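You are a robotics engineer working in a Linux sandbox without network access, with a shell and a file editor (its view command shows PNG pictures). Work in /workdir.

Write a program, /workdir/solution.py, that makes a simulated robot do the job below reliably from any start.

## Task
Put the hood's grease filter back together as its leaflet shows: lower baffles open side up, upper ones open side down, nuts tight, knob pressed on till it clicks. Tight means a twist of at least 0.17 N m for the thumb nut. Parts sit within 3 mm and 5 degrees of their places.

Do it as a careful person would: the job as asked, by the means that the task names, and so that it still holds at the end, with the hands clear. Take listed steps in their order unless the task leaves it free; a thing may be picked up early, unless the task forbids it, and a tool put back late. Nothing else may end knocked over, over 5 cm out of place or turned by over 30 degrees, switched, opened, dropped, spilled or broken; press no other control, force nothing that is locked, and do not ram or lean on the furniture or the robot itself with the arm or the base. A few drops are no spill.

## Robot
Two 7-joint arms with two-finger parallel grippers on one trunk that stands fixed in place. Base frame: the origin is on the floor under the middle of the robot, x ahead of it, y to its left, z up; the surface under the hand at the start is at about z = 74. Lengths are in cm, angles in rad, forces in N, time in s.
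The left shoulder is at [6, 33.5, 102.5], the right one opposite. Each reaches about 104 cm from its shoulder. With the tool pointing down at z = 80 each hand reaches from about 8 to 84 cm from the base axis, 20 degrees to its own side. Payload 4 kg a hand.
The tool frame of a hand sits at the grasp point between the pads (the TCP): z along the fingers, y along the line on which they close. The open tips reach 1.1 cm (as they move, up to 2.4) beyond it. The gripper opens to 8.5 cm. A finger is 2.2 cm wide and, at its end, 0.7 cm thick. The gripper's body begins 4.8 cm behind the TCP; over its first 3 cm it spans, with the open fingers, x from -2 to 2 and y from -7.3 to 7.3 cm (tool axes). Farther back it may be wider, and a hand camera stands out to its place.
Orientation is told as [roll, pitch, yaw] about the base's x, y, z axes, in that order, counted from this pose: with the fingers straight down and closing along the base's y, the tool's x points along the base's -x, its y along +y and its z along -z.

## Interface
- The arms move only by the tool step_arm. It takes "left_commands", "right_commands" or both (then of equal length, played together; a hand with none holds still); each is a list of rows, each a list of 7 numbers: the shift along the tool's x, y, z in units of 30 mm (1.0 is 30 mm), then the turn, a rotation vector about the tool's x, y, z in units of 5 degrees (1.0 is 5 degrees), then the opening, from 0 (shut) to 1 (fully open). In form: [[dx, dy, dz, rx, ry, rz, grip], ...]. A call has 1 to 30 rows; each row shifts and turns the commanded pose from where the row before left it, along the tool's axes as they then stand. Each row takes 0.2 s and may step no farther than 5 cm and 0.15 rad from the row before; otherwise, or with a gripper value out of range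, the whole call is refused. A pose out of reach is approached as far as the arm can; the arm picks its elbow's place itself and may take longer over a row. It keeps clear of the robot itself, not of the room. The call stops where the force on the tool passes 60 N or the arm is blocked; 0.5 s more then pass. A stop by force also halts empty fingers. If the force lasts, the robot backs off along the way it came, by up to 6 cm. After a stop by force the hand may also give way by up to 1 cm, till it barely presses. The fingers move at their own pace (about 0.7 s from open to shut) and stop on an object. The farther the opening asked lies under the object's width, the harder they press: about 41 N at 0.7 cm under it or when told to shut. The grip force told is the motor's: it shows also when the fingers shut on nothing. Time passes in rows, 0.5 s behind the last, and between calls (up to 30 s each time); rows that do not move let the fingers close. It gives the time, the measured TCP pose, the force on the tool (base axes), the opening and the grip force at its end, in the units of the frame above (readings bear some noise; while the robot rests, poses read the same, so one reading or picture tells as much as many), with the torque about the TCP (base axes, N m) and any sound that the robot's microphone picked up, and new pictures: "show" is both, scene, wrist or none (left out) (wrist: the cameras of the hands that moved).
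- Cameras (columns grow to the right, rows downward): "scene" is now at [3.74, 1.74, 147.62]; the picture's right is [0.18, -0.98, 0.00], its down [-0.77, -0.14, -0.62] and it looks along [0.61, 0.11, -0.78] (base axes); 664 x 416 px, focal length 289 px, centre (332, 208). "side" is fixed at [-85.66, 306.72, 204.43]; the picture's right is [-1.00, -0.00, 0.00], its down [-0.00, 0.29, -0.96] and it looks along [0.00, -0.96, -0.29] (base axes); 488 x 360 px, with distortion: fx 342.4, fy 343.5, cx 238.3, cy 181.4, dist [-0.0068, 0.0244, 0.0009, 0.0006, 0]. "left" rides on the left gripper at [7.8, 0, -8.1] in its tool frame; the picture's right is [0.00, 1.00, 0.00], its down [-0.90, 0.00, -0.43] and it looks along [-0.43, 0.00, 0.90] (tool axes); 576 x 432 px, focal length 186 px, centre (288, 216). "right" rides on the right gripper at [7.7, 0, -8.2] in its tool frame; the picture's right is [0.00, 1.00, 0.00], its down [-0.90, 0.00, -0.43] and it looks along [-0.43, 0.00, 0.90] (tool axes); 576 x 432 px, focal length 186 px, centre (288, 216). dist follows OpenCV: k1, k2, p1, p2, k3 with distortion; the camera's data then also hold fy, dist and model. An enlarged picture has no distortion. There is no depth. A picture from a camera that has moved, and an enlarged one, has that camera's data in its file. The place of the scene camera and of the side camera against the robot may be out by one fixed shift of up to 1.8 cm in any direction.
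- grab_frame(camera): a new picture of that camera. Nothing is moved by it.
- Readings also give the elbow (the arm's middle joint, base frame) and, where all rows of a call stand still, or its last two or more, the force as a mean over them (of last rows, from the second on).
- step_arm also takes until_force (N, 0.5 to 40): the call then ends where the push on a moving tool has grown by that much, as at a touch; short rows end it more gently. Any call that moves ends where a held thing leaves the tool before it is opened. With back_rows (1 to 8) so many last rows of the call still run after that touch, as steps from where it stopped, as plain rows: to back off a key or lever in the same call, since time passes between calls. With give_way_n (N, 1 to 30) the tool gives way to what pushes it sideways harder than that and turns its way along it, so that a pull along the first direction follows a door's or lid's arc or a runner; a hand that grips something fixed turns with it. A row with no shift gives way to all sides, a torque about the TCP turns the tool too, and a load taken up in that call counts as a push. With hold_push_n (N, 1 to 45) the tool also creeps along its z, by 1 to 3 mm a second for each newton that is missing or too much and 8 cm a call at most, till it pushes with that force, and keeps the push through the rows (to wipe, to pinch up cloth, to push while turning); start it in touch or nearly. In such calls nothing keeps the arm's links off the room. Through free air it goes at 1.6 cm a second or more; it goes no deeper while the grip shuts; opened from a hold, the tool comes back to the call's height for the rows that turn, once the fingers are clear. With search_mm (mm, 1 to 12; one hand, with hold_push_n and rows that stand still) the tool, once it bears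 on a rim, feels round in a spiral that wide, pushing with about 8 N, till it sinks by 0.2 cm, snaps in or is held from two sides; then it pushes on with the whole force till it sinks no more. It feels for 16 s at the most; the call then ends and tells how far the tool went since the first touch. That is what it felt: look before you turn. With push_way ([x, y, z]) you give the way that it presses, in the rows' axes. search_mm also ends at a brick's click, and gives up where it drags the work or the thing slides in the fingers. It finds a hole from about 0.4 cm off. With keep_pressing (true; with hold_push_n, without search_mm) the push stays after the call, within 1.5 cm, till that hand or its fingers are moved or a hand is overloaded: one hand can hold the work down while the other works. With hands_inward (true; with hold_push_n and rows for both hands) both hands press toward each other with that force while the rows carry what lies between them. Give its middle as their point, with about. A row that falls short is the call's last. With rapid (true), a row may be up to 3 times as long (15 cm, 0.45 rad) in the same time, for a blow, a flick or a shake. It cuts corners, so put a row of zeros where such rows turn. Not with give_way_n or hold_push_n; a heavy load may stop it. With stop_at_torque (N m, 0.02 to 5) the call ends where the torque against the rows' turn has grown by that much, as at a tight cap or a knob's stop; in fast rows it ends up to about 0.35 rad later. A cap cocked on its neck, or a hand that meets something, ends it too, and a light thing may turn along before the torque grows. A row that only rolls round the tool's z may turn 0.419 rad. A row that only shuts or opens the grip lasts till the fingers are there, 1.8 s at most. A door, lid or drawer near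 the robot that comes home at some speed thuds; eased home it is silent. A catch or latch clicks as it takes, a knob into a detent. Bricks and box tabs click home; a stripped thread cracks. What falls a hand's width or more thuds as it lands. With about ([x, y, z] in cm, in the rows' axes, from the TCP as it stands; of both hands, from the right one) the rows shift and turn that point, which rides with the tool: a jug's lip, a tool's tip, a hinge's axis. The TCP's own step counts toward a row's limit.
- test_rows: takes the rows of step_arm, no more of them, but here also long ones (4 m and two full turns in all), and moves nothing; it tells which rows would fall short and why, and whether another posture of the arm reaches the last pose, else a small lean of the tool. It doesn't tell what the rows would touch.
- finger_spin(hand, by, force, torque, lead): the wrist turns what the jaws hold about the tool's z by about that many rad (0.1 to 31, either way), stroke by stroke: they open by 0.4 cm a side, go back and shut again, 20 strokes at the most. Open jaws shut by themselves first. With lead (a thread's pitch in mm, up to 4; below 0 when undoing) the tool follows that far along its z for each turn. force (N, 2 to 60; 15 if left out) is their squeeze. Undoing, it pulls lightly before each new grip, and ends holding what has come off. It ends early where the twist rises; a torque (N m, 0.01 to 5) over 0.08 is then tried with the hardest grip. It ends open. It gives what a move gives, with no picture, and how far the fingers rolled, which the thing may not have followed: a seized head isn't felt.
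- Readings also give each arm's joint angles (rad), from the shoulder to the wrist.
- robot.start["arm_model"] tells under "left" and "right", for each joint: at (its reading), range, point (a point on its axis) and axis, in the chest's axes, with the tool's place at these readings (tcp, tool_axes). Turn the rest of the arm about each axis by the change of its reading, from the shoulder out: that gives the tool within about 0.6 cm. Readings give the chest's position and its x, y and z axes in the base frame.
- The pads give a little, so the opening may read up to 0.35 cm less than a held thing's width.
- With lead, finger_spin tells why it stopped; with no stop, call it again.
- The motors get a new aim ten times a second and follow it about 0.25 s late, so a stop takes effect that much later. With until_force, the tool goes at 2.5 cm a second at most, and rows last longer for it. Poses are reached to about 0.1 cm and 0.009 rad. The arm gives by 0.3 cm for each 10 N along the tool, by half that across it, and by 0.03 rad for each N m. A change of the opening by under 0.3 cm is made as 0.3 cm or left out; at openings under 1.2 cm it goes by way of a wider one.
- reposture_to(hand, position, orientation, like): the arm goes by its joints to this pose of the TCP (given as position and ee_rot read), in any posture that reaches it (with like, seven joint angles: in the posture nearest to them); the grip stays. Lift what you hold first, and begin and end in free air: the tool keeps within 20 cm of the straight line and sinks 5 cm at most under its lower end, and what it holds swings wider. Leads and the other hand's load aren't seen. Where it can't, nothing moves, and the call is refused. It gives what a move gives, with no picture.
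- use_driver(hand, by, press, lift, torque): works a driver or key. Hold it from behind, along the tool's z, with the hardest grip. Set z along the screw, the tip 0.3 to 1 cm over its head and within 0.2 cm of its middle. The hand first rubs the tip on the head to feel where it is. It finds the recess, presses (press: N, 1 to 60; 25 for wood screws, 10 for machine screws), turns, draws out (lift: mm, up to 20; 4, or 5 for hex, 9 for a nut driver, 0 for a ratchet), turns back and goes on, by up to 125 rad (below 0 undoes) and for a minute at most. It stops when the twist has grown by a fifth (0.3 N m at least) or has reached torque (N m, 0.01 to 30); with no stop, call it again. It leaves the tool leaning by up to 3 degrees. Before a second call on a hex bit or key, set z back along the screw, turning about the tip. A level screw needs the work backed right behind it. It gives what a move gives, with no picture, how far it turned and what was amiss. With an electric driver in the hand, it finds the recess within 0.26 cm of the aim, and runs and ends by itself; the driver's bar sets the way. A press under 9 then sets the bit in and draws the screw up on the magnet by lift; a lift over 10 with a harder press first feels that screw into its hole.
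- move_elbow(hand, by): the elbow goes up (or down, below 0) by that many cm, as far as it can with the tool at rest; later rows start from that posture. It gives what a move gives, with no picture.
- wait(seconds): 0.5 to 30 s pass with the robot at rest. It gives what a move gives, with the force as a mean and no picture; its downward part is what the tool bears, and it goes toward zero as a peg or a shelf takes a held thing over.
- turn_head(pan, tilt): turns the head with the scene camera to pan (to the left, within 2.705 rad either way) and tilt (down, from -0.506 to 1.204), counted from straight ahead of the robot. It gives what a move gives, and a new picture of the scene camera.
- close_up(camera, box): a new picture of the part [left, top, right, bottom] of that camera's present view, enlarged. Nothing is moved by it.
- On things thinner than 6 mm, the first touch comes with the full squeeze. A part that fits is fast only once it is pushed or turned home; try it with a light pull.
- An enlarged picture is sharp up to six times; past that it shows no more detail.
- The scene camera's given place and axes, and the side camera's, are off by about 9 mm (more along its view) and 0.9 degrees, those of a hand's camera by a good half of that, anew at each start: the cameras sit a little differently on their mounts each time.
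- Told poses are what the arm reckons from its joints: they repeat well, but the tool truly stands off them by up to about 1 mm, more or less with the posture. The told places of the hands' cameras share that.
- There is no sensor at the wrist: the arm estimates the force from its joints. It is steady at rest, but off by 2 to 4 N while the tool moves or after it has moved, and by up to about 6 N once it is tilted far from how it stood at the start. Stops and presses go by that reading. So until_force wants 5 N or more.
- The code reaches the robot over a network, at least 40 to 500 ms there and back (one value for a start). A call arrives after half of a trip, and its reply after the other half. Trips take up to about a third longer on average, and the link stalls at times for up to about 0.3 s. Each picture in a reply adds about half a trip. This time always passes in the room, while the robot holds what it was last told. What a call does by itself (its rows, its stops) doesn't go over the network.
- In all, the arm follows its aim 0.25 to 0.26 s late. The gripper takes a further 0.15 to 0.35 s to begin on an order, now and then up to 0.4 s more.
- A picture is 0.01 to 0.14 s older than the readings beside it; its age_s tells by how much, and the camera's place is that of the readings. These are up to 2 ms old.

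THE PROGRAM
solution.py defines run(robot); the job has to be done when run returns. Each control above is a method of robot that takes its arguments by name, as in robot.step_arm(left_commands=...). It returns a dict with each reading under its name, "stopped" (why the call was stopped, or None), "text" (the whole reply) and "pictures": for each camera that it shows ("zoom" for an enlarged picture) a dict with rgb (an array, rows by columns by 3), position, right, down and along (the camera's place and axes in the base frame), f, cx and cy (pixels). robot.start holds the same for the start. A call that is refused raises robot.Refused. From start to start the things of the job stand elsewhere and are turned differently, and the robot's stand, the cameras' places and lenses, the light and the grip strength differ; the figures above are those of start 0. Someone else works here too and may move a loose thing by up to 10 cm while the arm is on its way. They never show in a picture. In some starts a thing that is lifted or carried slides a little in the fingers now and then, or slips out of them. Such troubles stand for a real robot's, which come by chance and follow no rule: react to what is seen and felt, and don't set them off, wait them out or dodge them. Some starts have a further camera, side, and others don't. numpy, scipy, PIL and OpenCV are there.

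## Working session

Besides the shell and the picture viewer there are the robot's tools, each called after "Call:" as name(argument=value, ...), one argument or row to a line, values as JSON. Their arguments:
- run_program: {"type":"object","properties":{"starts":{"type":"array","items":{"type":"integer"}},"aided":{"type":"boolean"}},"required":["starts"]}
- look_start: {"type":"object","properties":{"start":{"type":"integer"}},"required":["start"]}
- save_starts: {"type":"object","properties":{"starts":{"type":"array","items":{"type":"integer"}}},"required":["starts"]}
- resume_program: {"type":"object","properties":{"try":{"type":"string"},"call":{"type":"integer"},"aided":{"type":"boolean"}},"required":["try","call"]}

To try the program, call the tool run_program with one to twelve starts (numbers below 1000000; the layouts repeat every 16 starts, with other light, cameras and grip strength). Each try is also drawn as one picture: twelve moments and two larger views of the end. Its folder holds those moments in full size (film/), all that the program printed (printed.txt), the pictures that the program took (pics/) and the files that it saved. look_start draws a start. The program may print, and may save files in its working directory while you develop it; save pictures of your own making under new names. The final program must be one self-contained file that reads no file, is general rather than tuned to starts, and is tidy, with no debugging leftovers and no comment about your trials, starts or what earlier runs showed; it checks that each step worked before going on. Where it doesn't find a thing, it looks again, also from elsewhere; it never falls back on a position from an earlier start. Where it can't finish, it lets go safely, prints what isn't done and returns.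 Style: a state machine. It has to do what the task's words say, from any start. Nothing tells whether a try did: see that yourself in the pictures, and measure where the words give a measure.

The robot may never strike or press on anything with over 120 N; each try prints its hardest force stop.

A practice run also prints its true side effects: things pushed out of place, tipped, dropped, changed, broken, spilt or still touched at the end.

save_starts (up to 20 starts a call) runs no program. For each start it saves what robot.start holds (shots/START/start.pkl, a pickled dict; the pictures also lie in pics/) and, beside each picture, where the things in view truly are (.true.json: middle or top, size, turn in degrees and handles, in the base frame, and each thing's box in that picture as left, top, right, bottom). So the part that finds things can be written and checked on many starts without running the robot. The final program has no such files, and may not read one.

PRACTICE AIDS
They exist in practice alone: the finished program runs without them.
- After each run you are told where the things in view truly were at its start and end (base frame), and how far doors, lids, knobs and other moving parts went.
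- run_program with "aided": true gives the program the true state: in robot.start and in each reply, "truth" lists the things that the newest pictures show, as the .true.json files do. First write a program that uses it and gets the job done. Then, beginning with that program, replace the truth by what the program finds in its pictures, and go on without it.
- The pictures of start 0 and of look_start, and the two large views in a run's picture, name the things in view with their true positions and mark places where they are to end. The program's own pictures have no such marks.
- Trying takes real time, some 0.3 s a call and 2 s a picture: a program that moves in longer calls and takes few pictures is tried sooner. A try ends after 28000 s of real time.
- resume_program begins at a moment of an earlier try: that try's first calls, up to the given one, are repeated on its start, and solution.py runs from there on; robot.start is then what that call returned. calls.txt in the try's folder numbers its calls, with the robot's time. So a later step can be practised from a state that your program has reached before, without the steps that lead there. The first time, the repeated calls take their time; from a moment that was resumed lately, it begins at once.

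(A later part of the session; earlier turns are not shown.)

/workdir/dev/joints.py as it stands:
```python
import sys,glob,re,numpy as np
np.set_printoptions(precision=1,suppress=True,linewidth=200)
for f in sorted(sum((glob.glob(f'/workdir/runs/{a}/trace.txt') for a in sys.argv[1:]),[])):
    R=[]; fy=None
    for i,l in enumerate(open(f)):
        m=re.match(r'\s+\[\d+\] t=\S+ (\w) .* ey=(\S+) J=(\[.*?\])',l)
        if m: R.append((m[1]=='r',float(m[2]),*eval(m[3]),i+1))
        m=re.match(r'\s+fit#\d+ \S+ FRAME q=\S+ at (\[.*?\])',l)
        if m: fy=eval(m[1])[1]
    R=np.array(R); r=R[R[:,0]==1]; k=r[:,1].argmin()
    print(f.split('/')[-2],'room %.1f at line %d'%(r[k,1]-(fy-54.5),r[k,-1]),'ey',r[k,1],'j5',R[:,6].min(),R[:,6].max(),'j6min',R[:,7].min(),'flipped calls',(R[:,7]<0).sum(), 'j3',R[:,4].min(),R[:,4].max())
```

Call:
run_program(
  starts=[124,125,126,127,128,129,130,131,132,133,134,137],
)

```text
start 124: the program ran to its end; ended at 1909 s after 648 calls; force stops 0; side effects: none; picture: runs/027_start124/film.png
truly, at the start (base frame, cm): filter frame middle [70.5, 1.5, 77.2], turned -90.0 degrees; baffle middle [70.0, 19.0, 75.8], turned -90.0 degrees; baffle middle [70.0, 24.6, 75.8], turned -90.0 degrees; baffle middle [70.0, 30.2, 75.8], turned -90.0 degrees; baffle middle [70.0, 35.8, 75.8], turned -90.0 degrees; baffle middle [69.5, 47.0, 75.4], turned 98.0 degrees; baffle middle [70.0, -16.0, 75.8], turned 90.0 degrees; baffle middle [70.0, -21.8, 75.8], turned 90.0 degrees; baffle middle [70.0, -27.6, 75.8], turned 90.0 degrees; baffle middle [70.0, -33.4, 75.8], turned 90.0 degrees; clamp bar middle [56.2, 16.5, 75.6], turned -90.0 degrees; clamp bar middle [56.2, -13.5, 75.6], turned -90.0 degrees; thumb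 nut middle [41.0, -6.1, 74.7], turned -12.0 degrees; thumb nut middle [42.9, 0.8, 74.7], turned 108.0 degrees; thumb nut middle [44.3, 8.7, 74.7], turned 133.0 degrees; thumb nut middle [48.7, -10.0, 75.9], turned 124.0 degrees
truly, at the end (base frame, cm): filter frame middle [70.2, 1.1, 77.2], turned -91.0 degrees; baffle middle [70.1, -7.3, 76.2], turned -91.0 degrees; baffle middle [70.3, 9.6, 76.2], turned -91.0 degrees; baffle middle [70.1, -3.1, 76.2], turned -91.0 degrees; baffle middle [70.2, 1.1, 76.2], turned -91.0 degrees; baffle middle [70.3, 5.3, 76.2], turned 89.0 degrees; baffle middle [70.2, 7.5, 76.8], turned 89.0 degrees; baffle middle [70.2, 3.3, 76.8], turned 89.0 degrees; baffle middle [70.1, -1.0, 76.8], turned 89.0 degrees; baffle middle [70.1, -5.2, 76.8], turned 89.0 degrees; clamp bar middle [79.1, 1.1, 77.9], turned -91.0 degrees; clamp bar middle [61.4, 1.3, 77.9], turned -91.0 degrees; thumb nut middle [61.2, -10.4, 79.0], turned 79.0 degrees; thumb nut middle [78.8, -10.6, 79.0], turned 125.0 degrees; thumb nut middle [79.1, 12.6, 79.0], turned -26.0 degrees; thumb nut middle [61.5, 12.8, 79.0], turned -109.0 degrees
Done: the filter is together.
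real time 2632 troubles 0 cpu 66

start 125: the program ran to its end; ended at 1770 s after 682 calls; force stops 0; side effects: none; picture: runs/027_start125/film.png
truly, at the start (base frame, cm): filter frame middle [70.7, 2.0, 77.2], turned -90.0 degrees; baffle middle [70.3, 19.5, 75.8], turned -90.0 degrees; baffle middle [70.3, 25.1, 75.8], turned -90.0 degrees; baffle middle [70.3, 30.7, 75.8], turned -90.0 degrees; baffle middle [70.4, 36.3, 75.8], turned -90.0 degrees; baffle middle [70.4, 41.9, 75.8], turned -90.0 degrees; baffle middle [70.2, -15.5, 75.8], turned 90.0 degrees; baffle middle [70.2, -21.3, 75.8], turned 90.0 degrees; baffle middle [70.2, -27.1, 75.8], turned 90.0 degrees; baffle middle [70.1, -32.9, 75.8], turned 90.0 degrees; clamp bar middle [56.5, 17.1, 75.6], turned -90.0 degrees; clamp bar middle [56.4, -12.9, 75.6], turned -90.0 degrees; thumb nut middle [43.0, 16.7, 74.7], turned 26.0 degrees; thumb nut middle [43.0, 6.5, 74.7], turned -17.0 degrees; thumb nut middle [41.5, -3.4, 74.7], turned 121.0 degrees; thumb nut middle [49.7, -10.9, 75.9], turned 54.0 degrees
truly, at the end (base frame, cm): filter frame middle [70.3, 2.0, 77.2], turned -91.0 degrees; baffle middle [70.2, -6.5, 76.2], turned -91.0 degrees; baffle middle [70.4, 10.4, 76.2], turned -91.0 degrees; baffle middle [70.3, -2.2, 76.2], turned -91.0 degrees; baffle middle [70.3, 2.0, 76.2], turned -91.0 degrees; baffle middle [70.3, 6.2, 76.2], turned -91.0 degrees; baffle middle [70.4, 8.2, 76.8], turned 89.0 degrees; baffle middle [70.3, 4.1, 76.8], turned 89.0 degrees; baffle middle [70.3, -0.1, 76.8], turned 89.0 degrees; baffle middle [70.2, -4.3, 76.8], turned 89.0 degrees; clamp bar middle [61.5, 2.1, 77.9], turned -91.0 degrees; clamp bar middle [79.1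, 1.9, 77.9], turned -90.0 degrees; thumb nut middle [79.2, 13.5, 79.0], turned -130.0 degrees; thumb nut middle [61.6, 13.6, 79.0], turned 96.0 degrees; thumb nut middle [61.4, -9.6, 79.0], turned -159.0 degrees; thumb nut middle [79.0, -9.7, 79.0], turned 92.0 degrees
Done: the filter is together.
real time 2535 troubles 1 cpu 75

start 126: the program ran to its end; ended at 1815 s after 659 calls; force stops 0; side effects: none; picture: runs/027_start126/film.png
truly, at the start (base frame, cm): filter frame middle [70.5, 1.5, 77.2], turned -90.0 degrees; baffle middle [70.0, 19.0, 75.8], turned -90.0 degrees; baffle middle [70.0, 24.6, 75.8], turned -90.0 degrees; baffle middle [70.0, 30.2, 75.8], turned -90.0 degrees; baffle middle [70.0, 35.8, 75.8], turned -90.0 degrees; baffle middle [70.0, 46.4, 75.6], turned 118.0 degrees; baffle middle [70.0, -16.0, 75.8], turned 90.0 degrees; baffle middle [70.0, -21.8, 75.8], turned 90.0 degrees; baffle middle [70.0, -27.6, 75.8], turned 90.0 degrees; baffle middle [70.0, -33.4, 75.8], turned 90.0 degrees; clamp bar middle [56.2, 16.5, 75.6], turned -90.0 degrees; clamp bar middle [56.2, -13.5, 75.6], turned -90.0 degrees; thumb nut middle [41.8, -3.2, 74.7], turned 164.0 degrees; thumb nut middle [43.8, 10.6, 74.7], turned 4.0 degrees; thumb nut middle [43.0, 5.3, 74.7], turned 45.0 degrees; thumb nut middle [46.6, -13.1, 75.1], turned 63.0 degrees
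truly, at the end (base frame, cm): filter frame middle [70.2, 1.4, 77.2], turned -90.0 degrees; baffle middle [70.2, -7.0, 76.2], turned -91.0 degrees; baffle middle [70.3, 9.8, 76.2], turned -90.0 degrees; baffle middle [70.2, -2.8, 76.2], turned -91.0 degrees; baffle middle [70.2, 1.3, 76.2], turned -90.0 degrees; baffle middle [70.3, 5.6, 76.2], turned 89.0 degrees; baffle middle [70.3, 7.7, 76.8], turned 89.0 degrees; baffle middle [70.3, 3.5, 76.8], turned 90.0 degrees; baffle middle [70.2, -0.8, 76.8], turned 90.0 degrees; baffle middle [70.2, -4.9, 76.8], turned 90.0 degrees; clamp bar middle [79.0, 1.3, 77.9], turned 90.0 degrees; clamp bar middle [61.4, 1.4, 77.9], turned -90.0 degrees; thumb nut middle [61.4, -10.2, 79.0], turned -104.0 degrees; thumb nut middle [79.1, 12.9, 79.0], turned -150.0 degrees; thumb nut middle [61.5, 13.0, 79.0], turned 178.0 degrees; thumb nut middle [79.0, -10.3, 79.0], turned 149.0 degrees
Done: the filter is together.
real time 2618 troubles 0 cpu 64

start 127: the program ran to its end; ended at 1715 s after 721 calls; force stops 0; side effects: none; picture: runs/027_start127/film.png
truly, at the start (base frame, cm): filter frame middle [70.5, 1.5, 77.2], turned -90.0 degrees; baffle middle [70.0, 19.0, 75.8], turned -90.0 degrees; baffle middle [70.0, 24.6, 75.8], turned -90.0 degrees; baffle middle [70.0, 30.2, 75.8], turned -90.0 degrees; baffle middle [70.0, 35.8, 75.8], turned -90.0 degrees; baffle middle [70.0, 41.4, 75.8], turned -90.0 degrees; baffle middle [70.0, -16.0, 75.8], turned 90.0 degrees; baffle middle [70.0, -21.8, 75.8], turned 90.0 degrees; baffle middle [70.0, -27.6, 75.8], turned 90.0 degrees; baffle middle [70.0, -33.4, 75.8], turned 90.0 degrees; clamp bar middle [56.2, 16.5, 75.6], turned -90.0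 degrees; clamp bar middle [56.2, -13.5, 75.6], turned -90.0 degrees; thumb nut middle [41.7, 12.7, 74.7], turned -64.0 degrees; thumb nut middle [45.5, 4.5, 74.7], turned -177.0 degrees; thumb nut middle [50.8, -5.5, 75.9], turned -90.0 degrees; thumb nut middle [46.3, -14.0, 75.3], turned 94.0 degrees
truly, at the end (base frame, cm): filter frame middle [70.4, 1.3, 77.2], turned -91.0 degrees; baffle middle [70.4, -7.1, 76.2], turned -90.0 degrees; baffle middle [70.5, 9.8, 76.2], turned -91.0 degrees; baffle middle [70.3, -2.9, 76.2], turned -91.0 degrees; baffle middle [70.4, 1.3, 76.2], turned -91.0 degrees; baffle middle [70.4, 5.5, 76.2], turned -91.0 degrees; baffle middle [70.5, 7.7, 76.8], turned 89.0 degrees; baffle middle [70.5, 3.4, 76.8], turned 90.0 degrees; baffle middle [70.4, -0.8, 76.8], turned 90.0 degrees; baffle middle [70.4, -5.0, 76.8], turned 90.0 degrees; clamp bar middle [79.2, 1.3, 77.9], turned -90.0 degrees; clamp bar middle [61.6, 1.5, 77.9], turned -90.0 degrees; thumb nut middle [61.7, 13.0, 79.0], turned 70.0 degrees; thumb nut middle [79.3, 12.8, 79.0], turned -84.0 degrees; thumb nut middle [79.1, -10.4, 79.0], turned -71.0 degrees; thumb nut middle [61.5, -10.2, 79.0], turned 48.0 degrees
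Done: the filter is together.
real time 2640 troubles 1 cpu 83

start 128: the program ran to its end; ended at 1917 s after 725 calls; force stops 0; side effects: none; picture: runs/027_start128/film.png
truly, at the start (base frame, cm): filter frame middle [70.5, 1.5, 77.2], turned -90.0 degrees; baffle middle [70.0, 19.0, 75.8], turned -90.0 degrees; baffle middle [70.0, 24.6, 75.8], turned -90.0 degrees; baffle middle [70.0, 30.2, 75.8], turned -90.0 degrees; baffle middle [72.6, 35.8, 75.8], turned -94.0 degrees; baffle middle [60.9, 46.5, 75.5], turned 102.0 degrees; baffle middle [70.0, -16.0, 75.8], turned 90.0 degrees; baffle middle [70.0, -21.8, 75.8], turned 90.0 degrees; baffle middle [70.0, -27.6, 75.8], turned 90.0 degrees; baffle middle [70.0, -33.4, 75.8], turned 90.0 degrees; clamp bar middle [56.2, 16.5, 75.6], turned -90.0 degrees; clamp bar middle [56.2, -13.5, 75.6], turned -90.0 degrees; thumb nut middle [44.2, 0.9, 74.7], turned 177.0 degrees; thumb nut middle [50.8, 15.5, 75.9], turned -90.0 degrees; thumb nut middle [44.9, -4.5, 74.7], turned 25.0 degrees; thumb nut middle [46.6, -10.4, 75.1], turned 62.0 degrees
truly, at the end (base frame, cm): filter frame middle [70.1, 1.0, 77.2], turned -90.0 degrees; baffle middle [70.2, -7.4, 76.2], turned -90.0 degrees; baffle middle [70.1, 9.5, 76.2], turned -90.0 degrees; baffle middle [70.1, -3.2, 76.2], turned -90.0 degrees; baffle middle [70.1, 1.0, 76.2], turned -90.0 degrees; baffle middle [70.2, 5.2, 76.2], turned 90.0 degrees; baffle middle [70.2, 7.4, 76.8], turned 90.0 degrees; baffle middle [70.2, 3.1, 76.8], turned 90.0 degrees; baffle middle [70.2, -1.0, 76.8], turned 90.0 degrees; baffle middle [70.1, -5.2, 76.8], turned 90.0 degrees; clamp bar middle [61.4, 1.0, 77.9], turned -90.0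 degrees; clamp bar middle [79.0, 1.0, 77.9], turned -90.0 degrees; thumb nut middle [61.3, 12.6, 79.0], turned -55.0 degrees; thumb nut middle [78.9, 12.6, 79.0], turned 90.0 degrees; thumb nut middle [79.0, -10.6, 79.0], turned 131.0 degrees; thumb nut middle [61.4, -10.6, 79.0], turned -134.0 degrees
Done: the filter is together.
real time 2747 troubles 0 cpu 69

start 129: the program ran to its end; ended at 1702 s after 659 calls; force stops 0; side effects: none; picture: runs/027_start129/film.png
truly, at the start (base frame, cm): filter frame middle [69.5, 1.1, 77.2], turned -89.0 degrees; baffle middle [68.8, 18.6, 75.8], turned -89.0 degrees; baffle middle [68.8, 24.2, 75.8], turned -89.0 degrees; baffle middle [68.7, 29.8, 75.8], turned -89.0 degrees; baffle middle [68.7, 35.4, 75.8], turned -89.0 degrees; baffle middle [68.6, 41.0, 75.8], turned -89.0 degrees; baffle middle [69.2, -16.4, 75.8], turned 91.0 degrees; baffle middle [69.3, -22.2, 75.8], turned 91.0 degrees; baffle middle [69.4, -28.0, 75.8], turned 91.0 degrees; baffle middle [69.4, -33.8, 75.8], turned 91.0 degrees; clamp bar middle [55.1, 16.0, 75.6], turned -89.0 degrees; clamp bar middle [55.4, -14.0, 75.6], turned -89.0 degrees; thumb nut middle [42.8, 15.4, 74.7], turned -54.0 degrees; thumb nut middle [41.0, 0.4, 74.7], turned -7.0 degrees; thumb nut middle [49.9, -6.1, 75.9], turned -89.0 degrees; thumb nut middle [48.8, -15.4, 75.9], turned 39.0 degrees
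truly, at the end (base frame, cm): filter frame middle [69.2, 0.8, 77.2], turned -90.0 degrees; baffle middle [69.0, -7.6, 76.2], turned -90.0 degrees; baffle middle [69.3, 9.2, 76.2], turned -91.0 degrees; baffle middle [69.1, -3.4, 76.2], turned -90.0 degrees; baffle middle [69.1, 0.8, 76.2], turned -91.0 degrees; baffle middle [69.2, 5.0, 76.2], turned -91.0 degrees; baffle middle [69.2, 7.1, 76.8], turned 90.0 degrees; baffle middle [69.2, 2.9, 76.8], turned 89.0 degrees; baffle middle [69.2, -1.3, 76.8], turned 90.0 degrees; baffle middle [69.2, -5.5, 76.8], turned 90.0 degrees; clamp bar middle [78.0, 0.8, 77.9], turned -90.0 degrees; clamp bar middle [60.4, 0.9, 77.9], turned -90.0 degrees; thumb nut middle [78.0, 12.4, 79.0], turned 146.0 degrees; thumb nut middle [60.3, -10.8, 79.0], turned 73.0 degrees; thumb nut middle [60.4, 12.4, 79.0], turned 37.0 degrees; thumb nut middle [77.9, -10.8, 79.0], turned 79.0 degrees
Done: the filter is together.
real time 2590 troubles 1 cpu 68

start 130: the program ran to its end; ended at 2230 s after 889 calls; force stops 0; side effects: none; picture: runs/027_start130/film.png
truly, at the start (base frame, cm): filter frame middle [70.5, 6.5, 77.2], turned -90.0 degrees; baffle middle [70.0, 24.0, 75.8], turned -90.0 degrees; baffle middle [70.0, 29.6, 75.8], turned -90.0 degrees; baffle middle [70.0, 35.2, 75.8], turned -90.0 degrees; baffle middle [70.0, 40.8, 75.8], turned -90.0 degrees; baffle middle [72.7, 53.1, 74.6], turned 86.0 degrees; baffle middle [70.0, -11.0, 75.8], turned 90.0 degrees; baffle middle [70.0, -16.8, 75.8], turned 90.0 degrees; baffle middle [70.0, -22.6, 75.8], turned 90.0 degrees; baffle middle [70.0, -28.4, 75.8], turned 90.0 degrees; clamp bar middle [56.2, 21.5, 75.6], turned -90.0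 degrees; clamp bar middle [56.2, -8.5, 75.6], turned -90.0 degrees; thumb nut middle [50.8, 13.5, 75.9], turned -90.0 degrees; thumb nut middle [41.0, 15.2, 74.7], turned -16.0 degrees; thumb nut middle [45.2, 1.2, 74.7], turned -13.0 degrees; thumb nut middle [46.7, -12.4, 75.2], turned -95.0 degrees
truly, at the end (base frame, cm): filter frame middle [70.4, 6.5, 77.2], turned -90.0 degrees; baffle middle [70.4, -2.0, 76.2], turned -90.0 degrees; baffle middle [70.4, 14.8, 76.2], turned -90.0 degrees; baffle middle [70.3, 2.2, 76.2], turned -90.0 degrees; baffle middle [70.3, 6.4, 76.2], turned -90.0 degrees; baffle middle [70.3, 10.6, 76.2], turned 90.0 degrees; baffle middle [70.4, 12.7, 76.8], turned 90.0 degrees; baffle middle [70.4, 8.6, 76.8], turned 90.0 degrees; baffle middle [70.3, 4.4, 76.8], turned 90.0 degrees; baffle middle [70.3, 0.2, 76.8], turned 89.0 degrees; clamp bar middle [79.2, 6.5, 77.9], turned 90.0 degrees; clamp bar middle [61.6, 6.5, 77.9], turned -90.0 degrees; thumb nut middle [61.5, -5.1, 79.0], turned 9.0 degrees; thumb nut middle [79.2, 18.0, 79.0], turned -164.0 degrees; thumb nut middle [61.6, 18.1, 79.0], turned 134.0 degrees; thumb nut middle [79.1, -5.2, 79.0], turned -37.0 degrees
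Done: the filter is together.
real time 3448 troubles 5 cpu 304

start 131: the program ran to its end; ended at 1902 s after 697 calls; force stops 0; side effects: none; picture: runs/027_start131/film.png
truly, at the start (base frame, cm): filter frame middle [70.5, 1.5, 77.2], turned -90.0 degrees; baffle middle [70.0, 19.0, 75.8], turned -90.0 degrees; baffle middle [70.0, 24.6, 75.8], turned -90.0 degrees; baffle middle [70.0, 30.2, 75.8], turned -90.0 degrees; baffle middle [70.0, 35.8, 75.8], turned -90.0 degrees; baffle middle [60.6, 44.7, 75.8], turned 114.0 degrees; baffle middle [70.0, -16.0, 75.8], turned 90.0 degrees; baffle middle [70.0, -21.8, 75.8], turned 90.0 degrees; baffle middle [70.0, -27.6, 75.8], turned 90.0 degrees; baffle middle [70.0, -33.4, 75.8], turned 90.0 degrees; clamp bar middle [56.2, 16.5, 75.6], turned -90.0 degrees; clamp bar middle [56.2, -13.5, 75.6], turned -90.0 degrees; thumb nut middle [50.8, 8.5, 75.9], turned -90.0 degrees; thumb nut middle [43.6, -4.8, 74.7], turned -29.0 degrees; thumb nut middle [42.8, -0.1, 74.7], turned 74.0 degrees; thumb nut middle [52.4, -15.9, 75.9], turned 78.0 degrees
truly, at the end (base frame, cm): filter frame middle [70.1, 1.2, 77.2], turned -91.0 degrees; baffle middle [70.0, -7.2, 76.2], turned -91.0 degrees; baffle middle [70.2, 9.7, 76.2], turned -91.0 degrees; baffle middle [70.1, -3.0, 76.2], turned -91.0 degrees; baffle middle [70.1, 1.2, 76.2], turned -91.0 degrees; baffle middle [70.2, 5.4, 76.2], turned 89.0 degrees; baffle middle [70.1, 7.6, 76.8], turned 89.0 degrees; baffle middle [70.2, 3.4, 76.8], turned 89.0 degrees; baffle middle [70.1, -0.8, 76.8], turned 89.0 degrees; baffle middle [70.1, -5.1, 76.8], turned 89.0 degrees; clamp bar middle [61.4, 1.3, 77.9], turned -91.0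 degrees; clamp bar middle [79.0, 1.2, 77.9], turned -91.0 degrees; thumb nut middle [79.1, 12.7, 79.0], turned 97.0 degrees; thumb nut middle [61.2, -10.3, 79.0], turned 62.0 degrees; thumb nut middle [61.5, 12.9, 79.0], turned -154.0 degrees; thumb nut middle [78.8, -10.4, 79.0], turned 114.0 degrees
Done: the filter is together.
real time 2684 troubles 2 cpu 84

start 132: the program ran to its end; ended at 1737 s after 731 calls; force stops 0; side effects: none; picture: runs/027_start132/film.png
truly, at the start (base frame, cm): filter frame middle [70.5, 6.5, 77.2], turned -90.0 degrees; baffle middle [70.0, 24.0, 75.8], turned -90.0 degrees; baffle middle [70.0, 29.6, 75.8], turned -90.0 degrees; baffle middle [72.4, 36.3, 75.8], turned -89.0 degrees; baffle middle [70.0, 40.8, 75.8], turned -90.0 degrees; baffle middle [70.3, 49.3, 75.8], turned 71.0 degrees; baffle middle [70.0, -11.0, 75.8], turned 90.0 degrees; baffle middle [70.0, -16.8, 75.8], turned 90.0 degrees; baffle middle [70.0, -22.6, 75.8], turned 90.0 degrees; baffle middle [70.0, -28.4, 75.8], turned 90.0 degrees; clamp bar middle [56.2, 21.5, 75.6], turned -90.0 degrees; clamp bar middle [56.2, -8.5, 75.6], turned -90.0 degrees; thumb nut middle [45.0, 20.5, 74.7], turned -121.0 degrees; thumb nut middle [50.8, 20.5, 75.9], turned -90.0 degrees; thumb nut middle [44.0, 6.1, 74.7], turned 101.0 degrees; thumb nut middle [48.1, -5.0, 75.9], turned -46.0 degrees
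truly, at the end (base frame, cm): filter frame middle [70.4, 6.6, 77.2], turned -91.0 degrees; baffle middle [70.3, -1.9, 76.2], turned -91.0 degrees; baffle middle [70.5, 15.0, 76.2], turned -91.0 degrees; baffle middle [70.3, 2.4, 76.2], turned -91.0 degrees; baffle middle [70.4, 6.6, 76.2], turned -91.0 degrees; baffle middle [70.5, 10.8, 76.2], turned 89.0 degrees; baffle middle [70.5, 12.9, 76.8], turned 89.0 degrees; baffle middle [70.4, 8.7, 76.8], turned 89.0 degrees; baffle middle [70.4, 4.5, 76.8], turned 89.0 degrees; baffle middle [70.3, 0.3, 76.8], turned 89.0 degrees; clamp bar middle [61.7, 6.7, 77.9], turned 89.0 degrees; clamp bar middle [79.2, 6.6, 77.9], turned -91.0 degrees; thumb nut middle [79.3, 18.1, 79.0], turned -5.0 degrees; thumb nut middle [61.7, 18.3, 79.0], turned 35.0 degrees; thumb nut middle [61.5, -4.9, 79.0], turned -164.0 degrees; thumb nut middle [79.1, -5.1, 79.0], turned -29.0 degrees
Done: the filter is together.
real time 2757 troubles 1 cpu 75

start 133: the program ran to its end; ended at 1755 s after 729 calls; force stops 0; side effects: none; picture: runs/027_start133/film.png
truly, at the start (base frame, cm): filter frame middle [70.5, 1.5, 77.2], turned -90.0 degrees; baffle middle [70.0, 19.0, 75.8], turned -90.0 degrees; baffle middle [70.0, 24.6, 75.8], turned -90.0 degrees; baffle middle [70.0, 30.2, 75.8], turned -90.0 degrees; baffle middle [70.0, 35.8, 75.8], turned -90.0 degrees; baffle middle [70.4, 43.6, 75.8], turned 77.0 degrees; baffle middle [70.0, -16.0, 75.8], turned 90.0 degrees; baffle middle [70.0, -21.8, 75.8], turned 90.0 degrees; baffle middle [70.0, -27.6, 75.8], turned 90.0 degrees; baffle middle [70.0, -33.4, 75.8], turned 90.0 degrees; clamp bar middle [56.2, 16.5, 75.6], turned -90.0 degrees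; clamp bar middle [56.2, -13.5, 75.6], turned -90.0 degrees; thumb nut middle [50.8, 8.5, 75.9], turned -90.0 degrees; thumb nut middle [44.0, 11.5, 74.7], turned -78.0 degrees; thumb nut middle [44.3, -2.3, 74.7], turned -4.0 degrees; thumb nut middle [51.2, -15.2, 75.9], turned 56.0 degrees
truly, at the end (base frame, cm): filter frame middle [69.7, 1.2, 77.2], turned -90.0 degrees; baffle middle [69.7, 9.7, 76.2], turned -90.0 degrees; baffle middle [69.7, -7.3, 76.2], turned -90.0 degrees; baffle middle [69.7, -3.1, 76.2], turned -90.0 degrees; baffle middle [69.7, 1.2, 76.2], turned -91.0 degrees; baffle middle [69.7, 5.4, 76.2], turned 90.0 degrees; baffle middle [69.7, 7.6, 76.8], turned 90.0 degrees; baffle middle [69.7, 3.3, 76.8], turned 90.0 degrees; baffle middle [69.7, -0.9, 76.8], turned 90.0 degrees; baffle middle [69.7, -5.1, 76.8], turned 90.0 degrees; clamp bar middle [78.5, 1.1, 77.9], turned -90.0 degrees; clamp bar middle [61.0, 1.2, 77.9], turned -90.0 degrees; thumb nut middle [61.0, 12.8, 79.0], turned 23.0 degrees; thumb nut middle [78.6, 12.7, 79.0], turned 124.0 degrees; thumb nut middle [60.8, -10.4, 79.0], turned 85.0 degrees; thumb nut middle [78.4, -10.5, 79.0], turned 94.0 degrees
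Done: the filter is together.
real time 2528 troubles 2 cpu 78

start 134: the program ran to its end; ended at 1646 s after 634 calls; force stops 0; side effects: none; picture: runs/027_start134/film.png
truly, at the start (base frame, cm): filter frame middle [70.8, 1.7, 77.2], turned -90.0 degrees; baffle middle [70.3, 19.2, 75.8], turned -90.0 degrees; baffle middle [70.3, 24.8, 75.8], turned -90.0 degrees; baffle middle [70.3, 30.4, 75.8], turned -90.0 degrees; baffle middle [70.3, 36.0, 75.8], turned -90.0 degrees; baffle middle [70.3, 41.6, 75.8], turned -90.0 degrees; baffle middle [70.4, -15.8, 75.8], turned 90.0 degrees; baffle middle [70.4, -21.6, 75.8], turned 90.0 degrees; baffle middle [70.4, -27.4, 75.8], turned 90.0 degrees; baffle middle [70.4, -33.2, 75.8], turned 90.0 degrees; clamp bar middle [56.5, 16.7, 75.6], turned -90.0 degrees; clamp bar middle [56.6, -13.3, 75.6], turned -90.0 degrees; thumb nut middle [41.6, 8.8, 74.7], turned -138.0 degrees; thumb nut middle [45.3, -6.2, 74.7], turned -89.0 degrees; thumb nut middle [44.6, 16.9, 74.7], turned 76.0 degrees; thumb nut middle [58.0, -33.3, 75.9], turned 110.0 degrees
truly, at the end (base frame, cm): filter frame middle [70.5, 1.7, 77.2], turned -90.0 degrees; baffle middle [70.6, -6.7, 76.2], turned -90.0 degrees; baffle middle [70.5, 10.1, 76.2], turned -90.0 degrees; baffle middle [70.5, -2.5, 76.2], turned -90.0 degrees; baffle middle [70.5, 1.7, 76.2], turned -90.0 degrees; baffle middle [70.5, 5.8, 76.2], turned -90.0 degrees; baffle middle [70.5, 8.0, 76.8], turned 90.0 degrees; baffle middle [70.6, 3.8, 76.8], turned 90.0 degrees; baffle middle [70.5, -0.5, 76.8], turned 90.0 degrees; baffle middle [70.6, -4.6, 76.8], turned 90.0 degrees; clamp bar middle [61.7, 1.7, 77.9], turned -90.0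 degrees; clamp bar middle [79.2, 1.7, 77.9], turned -90.0 degrees; thumb nut middle [61.7, -10.0, 79.0], turned -50.0 degrees; thumb nut middle [79.3, -9.9, 79.0], turned 21.0 degrees; thumb nut middle [79.3, 13.3, 79.0], turned -102.0 degrees; thumb nut middle [61.7, 13.2, 79.0], turned -48.0 degrees
Done: the filter is together.
real time 2588 troubles 1 cpu 68

start 137: the program ran to its end; ended at 1775 s after 659 calls; force stops 0; side effects: none; picture: runs/027_start137/film.png
truly, at the start (base frame, cm): filter frame middle [75.5, 6.5, 77.2], turned -90.0 degrees; baffle middle [75.0, 24.0, 75.8], turned -90.0 degrees; baffle middle [75.0, 29.6, 75.8], turned -90.0 degrees; baffle middle [75.0, 35.2, 75.8], turned -90.0 degrees; baffle middle [75.0, 40.8, 75.8], turned -90.0 degrees; baffle middle [68.9, 50.2, 75.8], turned 88.0 degrees; baffle middle [75.0, -11.0, 75.8], turned 90.0 degrees; baffle middle [75.0, -16.8, 75.8], turned 90.0 degrees; baffle middle [75.0, -22.6, 75.8], turned 90.0 degrees; baffle middle [75.0, -28.4, 75.8], turned 90.0 degrees; clamp bar middle [61.2, 21.5, 75.6], turned -90.0 degrees; clamp bar middle [61.2, -8.5, 75.6], turned -90.0 degrees; thumb nut middle [47.2, 18.8, 74.7], turned -54.0 degrees; thumb nut middle [45.9, 12.8, 74.7], turned -97.0 degrees; thumb nut middle [46.3, 1.0, 74.7], turned 31.0 degrees; thumb nut middle [51.8, -5.6, 75.2], turned -107.0 degrees
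truly, at the end (base frame, cm): filter frame middle [75.4, 6.3, 77.2], turned -91.0 degrees; baffle middle [75.3, -2.2, 76.2], turned -91.0 degrees; baffle middle [75.5, 14.7, 76.2], turned -91.0 degrees; baffle middle [75.4, 2.0, 76.2], turned -91.0 degrees; baffle middle [75.4, 6.2, 76.2], turned -91.0 degrees; baffle middle [75.5, 10.5, 76.2], turned 89.0 degrees; baffle middle [75.6, 12.6, 76.8], turned 89.0 degrees; baffle middle [75.5, 8.4, 76.8], turned 89.0 degrees; baffle middle [75.4, 4.2, 76.8], turned 89.0 degrees; baffle middle [75.4, 0.0, 76.8], turned 89.0 degrees; clamp bar middle [66.6, 6.4, 77.9], turned 89.0 degrees; clamp bar middle [84.2, 6.1, 77.9], turned -91.0 degrees; thumb nut middle [84.4, 17.7, 79.0], turned 83.0 degrees; thumb nut middle [66.8, 18.0, 79.0], turned 39.0 degrees; thumb nut middle [66.4, -5.2, 79.0], turned 125.0 degrees; thumb nut middle [84.0, -5.5, 79.0], turned -46.0 degrees
Done: the filter is together.
real time 2585 troubles 0 cpu 61
```

```bash
cd /workdir; for d in runs/027_*; do echo "== $d"; grep -h Trouble $d/printed.txt; done; python3 dev/stats.py '027*' | tail -30; python3 dev/joints.py '027*' | tail -20; cd dev; python3 dips.py '027*' | tail -20
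```

```text
== runs/027_start124
== runs/027_start125
== runs/027_start126
== runs/027_start127
== runs/027_start128
== runs/027_start129
== runs/027_start130
== runs/027_start131
== runs/027_start132
== runs/027_start133
== runs/027_start134
== runs/027_start137
  slide 693 BAR 0.86 [-0.31  0.01 -0.13 -0.    0.01  0.  ]
  slide 723 BAR 0.93 [ 0.21  0.03  0.07 -0.   -0.01 -0.  ]
027_start131 minq {False: 0.8, True: 0.66}
  height [-0.06 -0.11  0.01  0.05  0.07  0.08  0.04  0.01  0.   -0.02 -0.05  0.48  0.63  0.6   0.65  0.78  0.74  0.88  0.01]
  stray [0.17 0.24 0.13 0.1  0.15 0.13 0.13 0.15 0.14 0.07 0.18]
  over [ 0.07  0.12  0.07  0.12  0.07 -0.07]
  slide 193 LOWER 0.85 [ 0.01  0.03 -0.24 -0.    0.01 -0.  ]
  slide 313 LOWER 0.92 [-0.06  0.07 -0.29  0.    0.01  0.  ]
  slide 345 LOWER 0.94 [-0.08  0.02 -0.4   0.    0.01  0.  ]
027_start132 minq {False: 0.73, True: 0.66}
  height [-0.16 -0.02 -0.05  0.02  0.1   0.06  0.07 -0.02 -0.04  0.89  0.07  0.04  0.54  0.69  0.56  0.54  0.69  0.62  0.85  0.1 ]
  stray [0.15 0.14 0.15 0.12 0.17 0.21 0.18 0.12 0.08 0.28 0.17]
  over [ 0.09  0.08  0.06  0.1   0.04 -0.04]
  slide 309 LOWER 0.86 [-0.02  0.01 -0.34  0.    0.01  0.  ]
  slide 345 LOWER 0.88 [-0.02  0.04 -0.37  0.    0.01  0.  ]
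  slide 565 BAR 0.84 [ 0.32 -0.02  0.13  0.   -0.02  0.  ]
027_start133 minq {False: 0.87, True: 0.71}
  height [-0.06 -0.07  0.04  0.01  0.01  0.02  0.06  0.03 -0.04 -0.01  0.14  0.57  0.6   0.68  0.89  0.08]
  stray [0.15 0.21 0.13 0.12 0.19 0.09 0.15 0.14 0.1  0.07 0.08]
  over [ 0.06  0.07  0.11  0.06  0.09 -0.04]
  slide 432 LOWER 0.94 [ 0.01 -0.04 -0.39 -0.    0.01 -0.  ]
  slide 468 UPPER 0.90 [-0.03 -0.08 -0.3   0.    0.   -0.  ]
027_start134 minq {False: 0.85, True: 0.68}
  height [-0.09 -0.1  -0.    0.01  0.01  0.01  0.05 -0.04 -0.02  0.11 -0.1   0.55  0.6   0.6   0.61  0.06]
  stray [0.23 0.17 0.18 0.13 0.13 0.12 0.13 0.11 0.14 0.15 0.15]
  over [ 0.06  0.08 -0.03  0.03  0.09 -0.04]
027_start137 minq {False: 0.76, True: 0.7}
  height [-0.04 -0.07  0.08  0.03  0.    0.05  0.05  0.05  0.   -0.09 -0.05  0.53  0.59  0.64  0.58  0.03]
  stray [0.14 0.22 0.14 0.14 0.13 0.13 0.15 0.09 0.11 0.07 0.15]
  over [ 0.06  0.    0.09  0.07  0.08 -0.01]
027_start124 room 13.9 at line 568 ey -39.41 j5 -0.8 0.9 j6min 0.1 flipped calls 0 j3 -1.0 1.0
027_start125 room 12.4 at line 578 ey -40.2 j5 -0.8 0.9 j6min 0.2 flipped calls 0 j3 -1.0 1.0
027_start126 room 14.1 at line 126 ey -39.0 j5 -0.8 1.4 j6min 0.2 flipped calls 0 j3 -0.9 1.0
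027_start127 room 14.0 at line 183 ey -39.19 j5 -0.8 0.9 j6min 0.2 flipped calls 0 j3 -0.9 0.9
027_start128 room 14.1 at line 550 ey -39.29 j5 -0.9 1.5 j6min 0.2 flipped calls 0 j3 -1.0 1.0
027_start129 room 14.4 at line 94 ey -39.21 j5 -0.8 0.9 j6min 0.2 flipped calls 0 j3 -1.0 0.9
027_start130 room 13.4 at line 961 ey -34.71 j5 -0.8 1.0 j6min 0.2 flipped calls 0 j3 -1.0 1.0
027_start131 room 13.7 at line 592 ey -39.5 j5 -0.7 0.9 j6min 0.2 flipped calls 0 j3 -0.9 0.9
027_start132 room 13.2 at line 925 ey -34.71 j5 -0.8 0.9 j6min 0.2 flipped calls 0 j3 -1.0 0.9
027_start133 room 14.7 at line 128 ey -38.6 j5 -0.9 0.9 j6min 0.2 flipped calls 0 j3 -1.0 1.0
027_start134 room 9.6 at line 728 ey -43.17 j5 -0.8 0.6 j6min 0.2 flipped calls 0 j3 -0.8 0.9
027_start137 room 6.0 at line 544 ey -42.2 j5 -0.7 1.4 j6min 0.3 flipped calls 0 j3 -0.9 0.9
027_start124 
027_start125 
027_start126 
027_start127 
027_start128 
027_start129 
027_start130 
027_start131 
027_start132 
027_start133 
027_start134 
027_start137 
```

```bash
cd /workdir; cat dev/ev.sh; cat dev/tr.sh; cat dev/ends.py; dev/ev.sh 027_start130 | tail -80
```

```text
#!/bin/bash
# ev.sh RUN : troubles, hunts and odd grips
grep -n "^Trouble\|^fallen\|^grip\|^state \(rake\|turn_over\|finish\)" /workdir/runs/$1/trace.txt | awk '/:grip/{ if (show || $0 !~ / 0.0 \[.*\] 0.0$/) print; show=0; next} {print; show=1}' | sed 's/the held thing left the tool.*/SLIP/; s/stopped in row [0-9]* //; s/ cpu.*//; s/Trouble: /T: /; s/  */ /g' | cut -c1-${W:-150}
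#!/bin/bash
# compact trace: tr.sh RUN FROM TO
sed -n "${2:-1},${3:-9999}p" runs/$1/trace.txt | sed -E 's/ step_a//; s/\| ?stopped: .*//; s/the commanded pose.*//; s/stopped in row ([0-9]+) \([a-z ]+\): the force on the tool changed by as much as was asked; /TOUCH\1/; s/ ey=[-0-9.]+ J=\[[^]]*\]//; s/, /,/g; s/until_force/uf/; s/ g=0\.[0-9]//; s/(-?)0\.0([],])/0\2/g' | cut -c1-${W:-170}
import sys,glob,cv2,numpy as np
ims=[]
for d in sorted(glob.glob('/workdir/runs/'+sys.argv[1])):
    f=sorted(glob.glob(d+'/film/*.png'))[-1]; im=cv2.imread(f); h,w=im.shape[:2]
    c=im[int(h*.25):int(h*.8),int(w*.25):int(w*.8)]; c=cv2.resize(c,(560,350),interpolation=cv2.INTER_CUBIC)
    cv2.putText(c,d.split('/')[-1],(5,20),0,.7,(0,0,255),2); ims.append(c)
while len(ims)%3: ims.append(ims[0]*0)
cv2.imwrite('/workdir/pics/a.png',np.vstack([np.hstack(ims[i:i+3]) for i in range(0,len(ims),3)]))
152:T: the thumb nut has moved
201:grip thumb nut left 0.0 2.47 0.0 [38.4 5.4 74. ] 0.0
214:T: (left hand): SLIP
266:grip thumb nut left 0.0 2.47 0.0 [38.4 5.4 74. ] 0.0
728:T: the clamp bar does not go into its seat
767:grip clamp bar right 0 1.78 0.0 [49.8 7.3 77.4] 0.0
805:grip thumb nut left 0.26 2.47 1.11 [ 50.3 -12.5 75.2] 0.0
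945:T: (right hand): SLIP
973:grip thumb nut right 0.0 2.47 0.0 [49.5 -4.3 78.3] 0.0
1025:fallen#0 v203 NUT from [45.2 -0.2 75.1] -> NUT g=66 mid [45.3 -0. 75. ] tilt 40 | truth None
1028:state rake
1032:T: the thumb nut could not be gripped where it lay
1060:grip thumb nut left 0.0 2.47 0.0 [50.2 18.8 78.3] 0.0
1169:state finish
```

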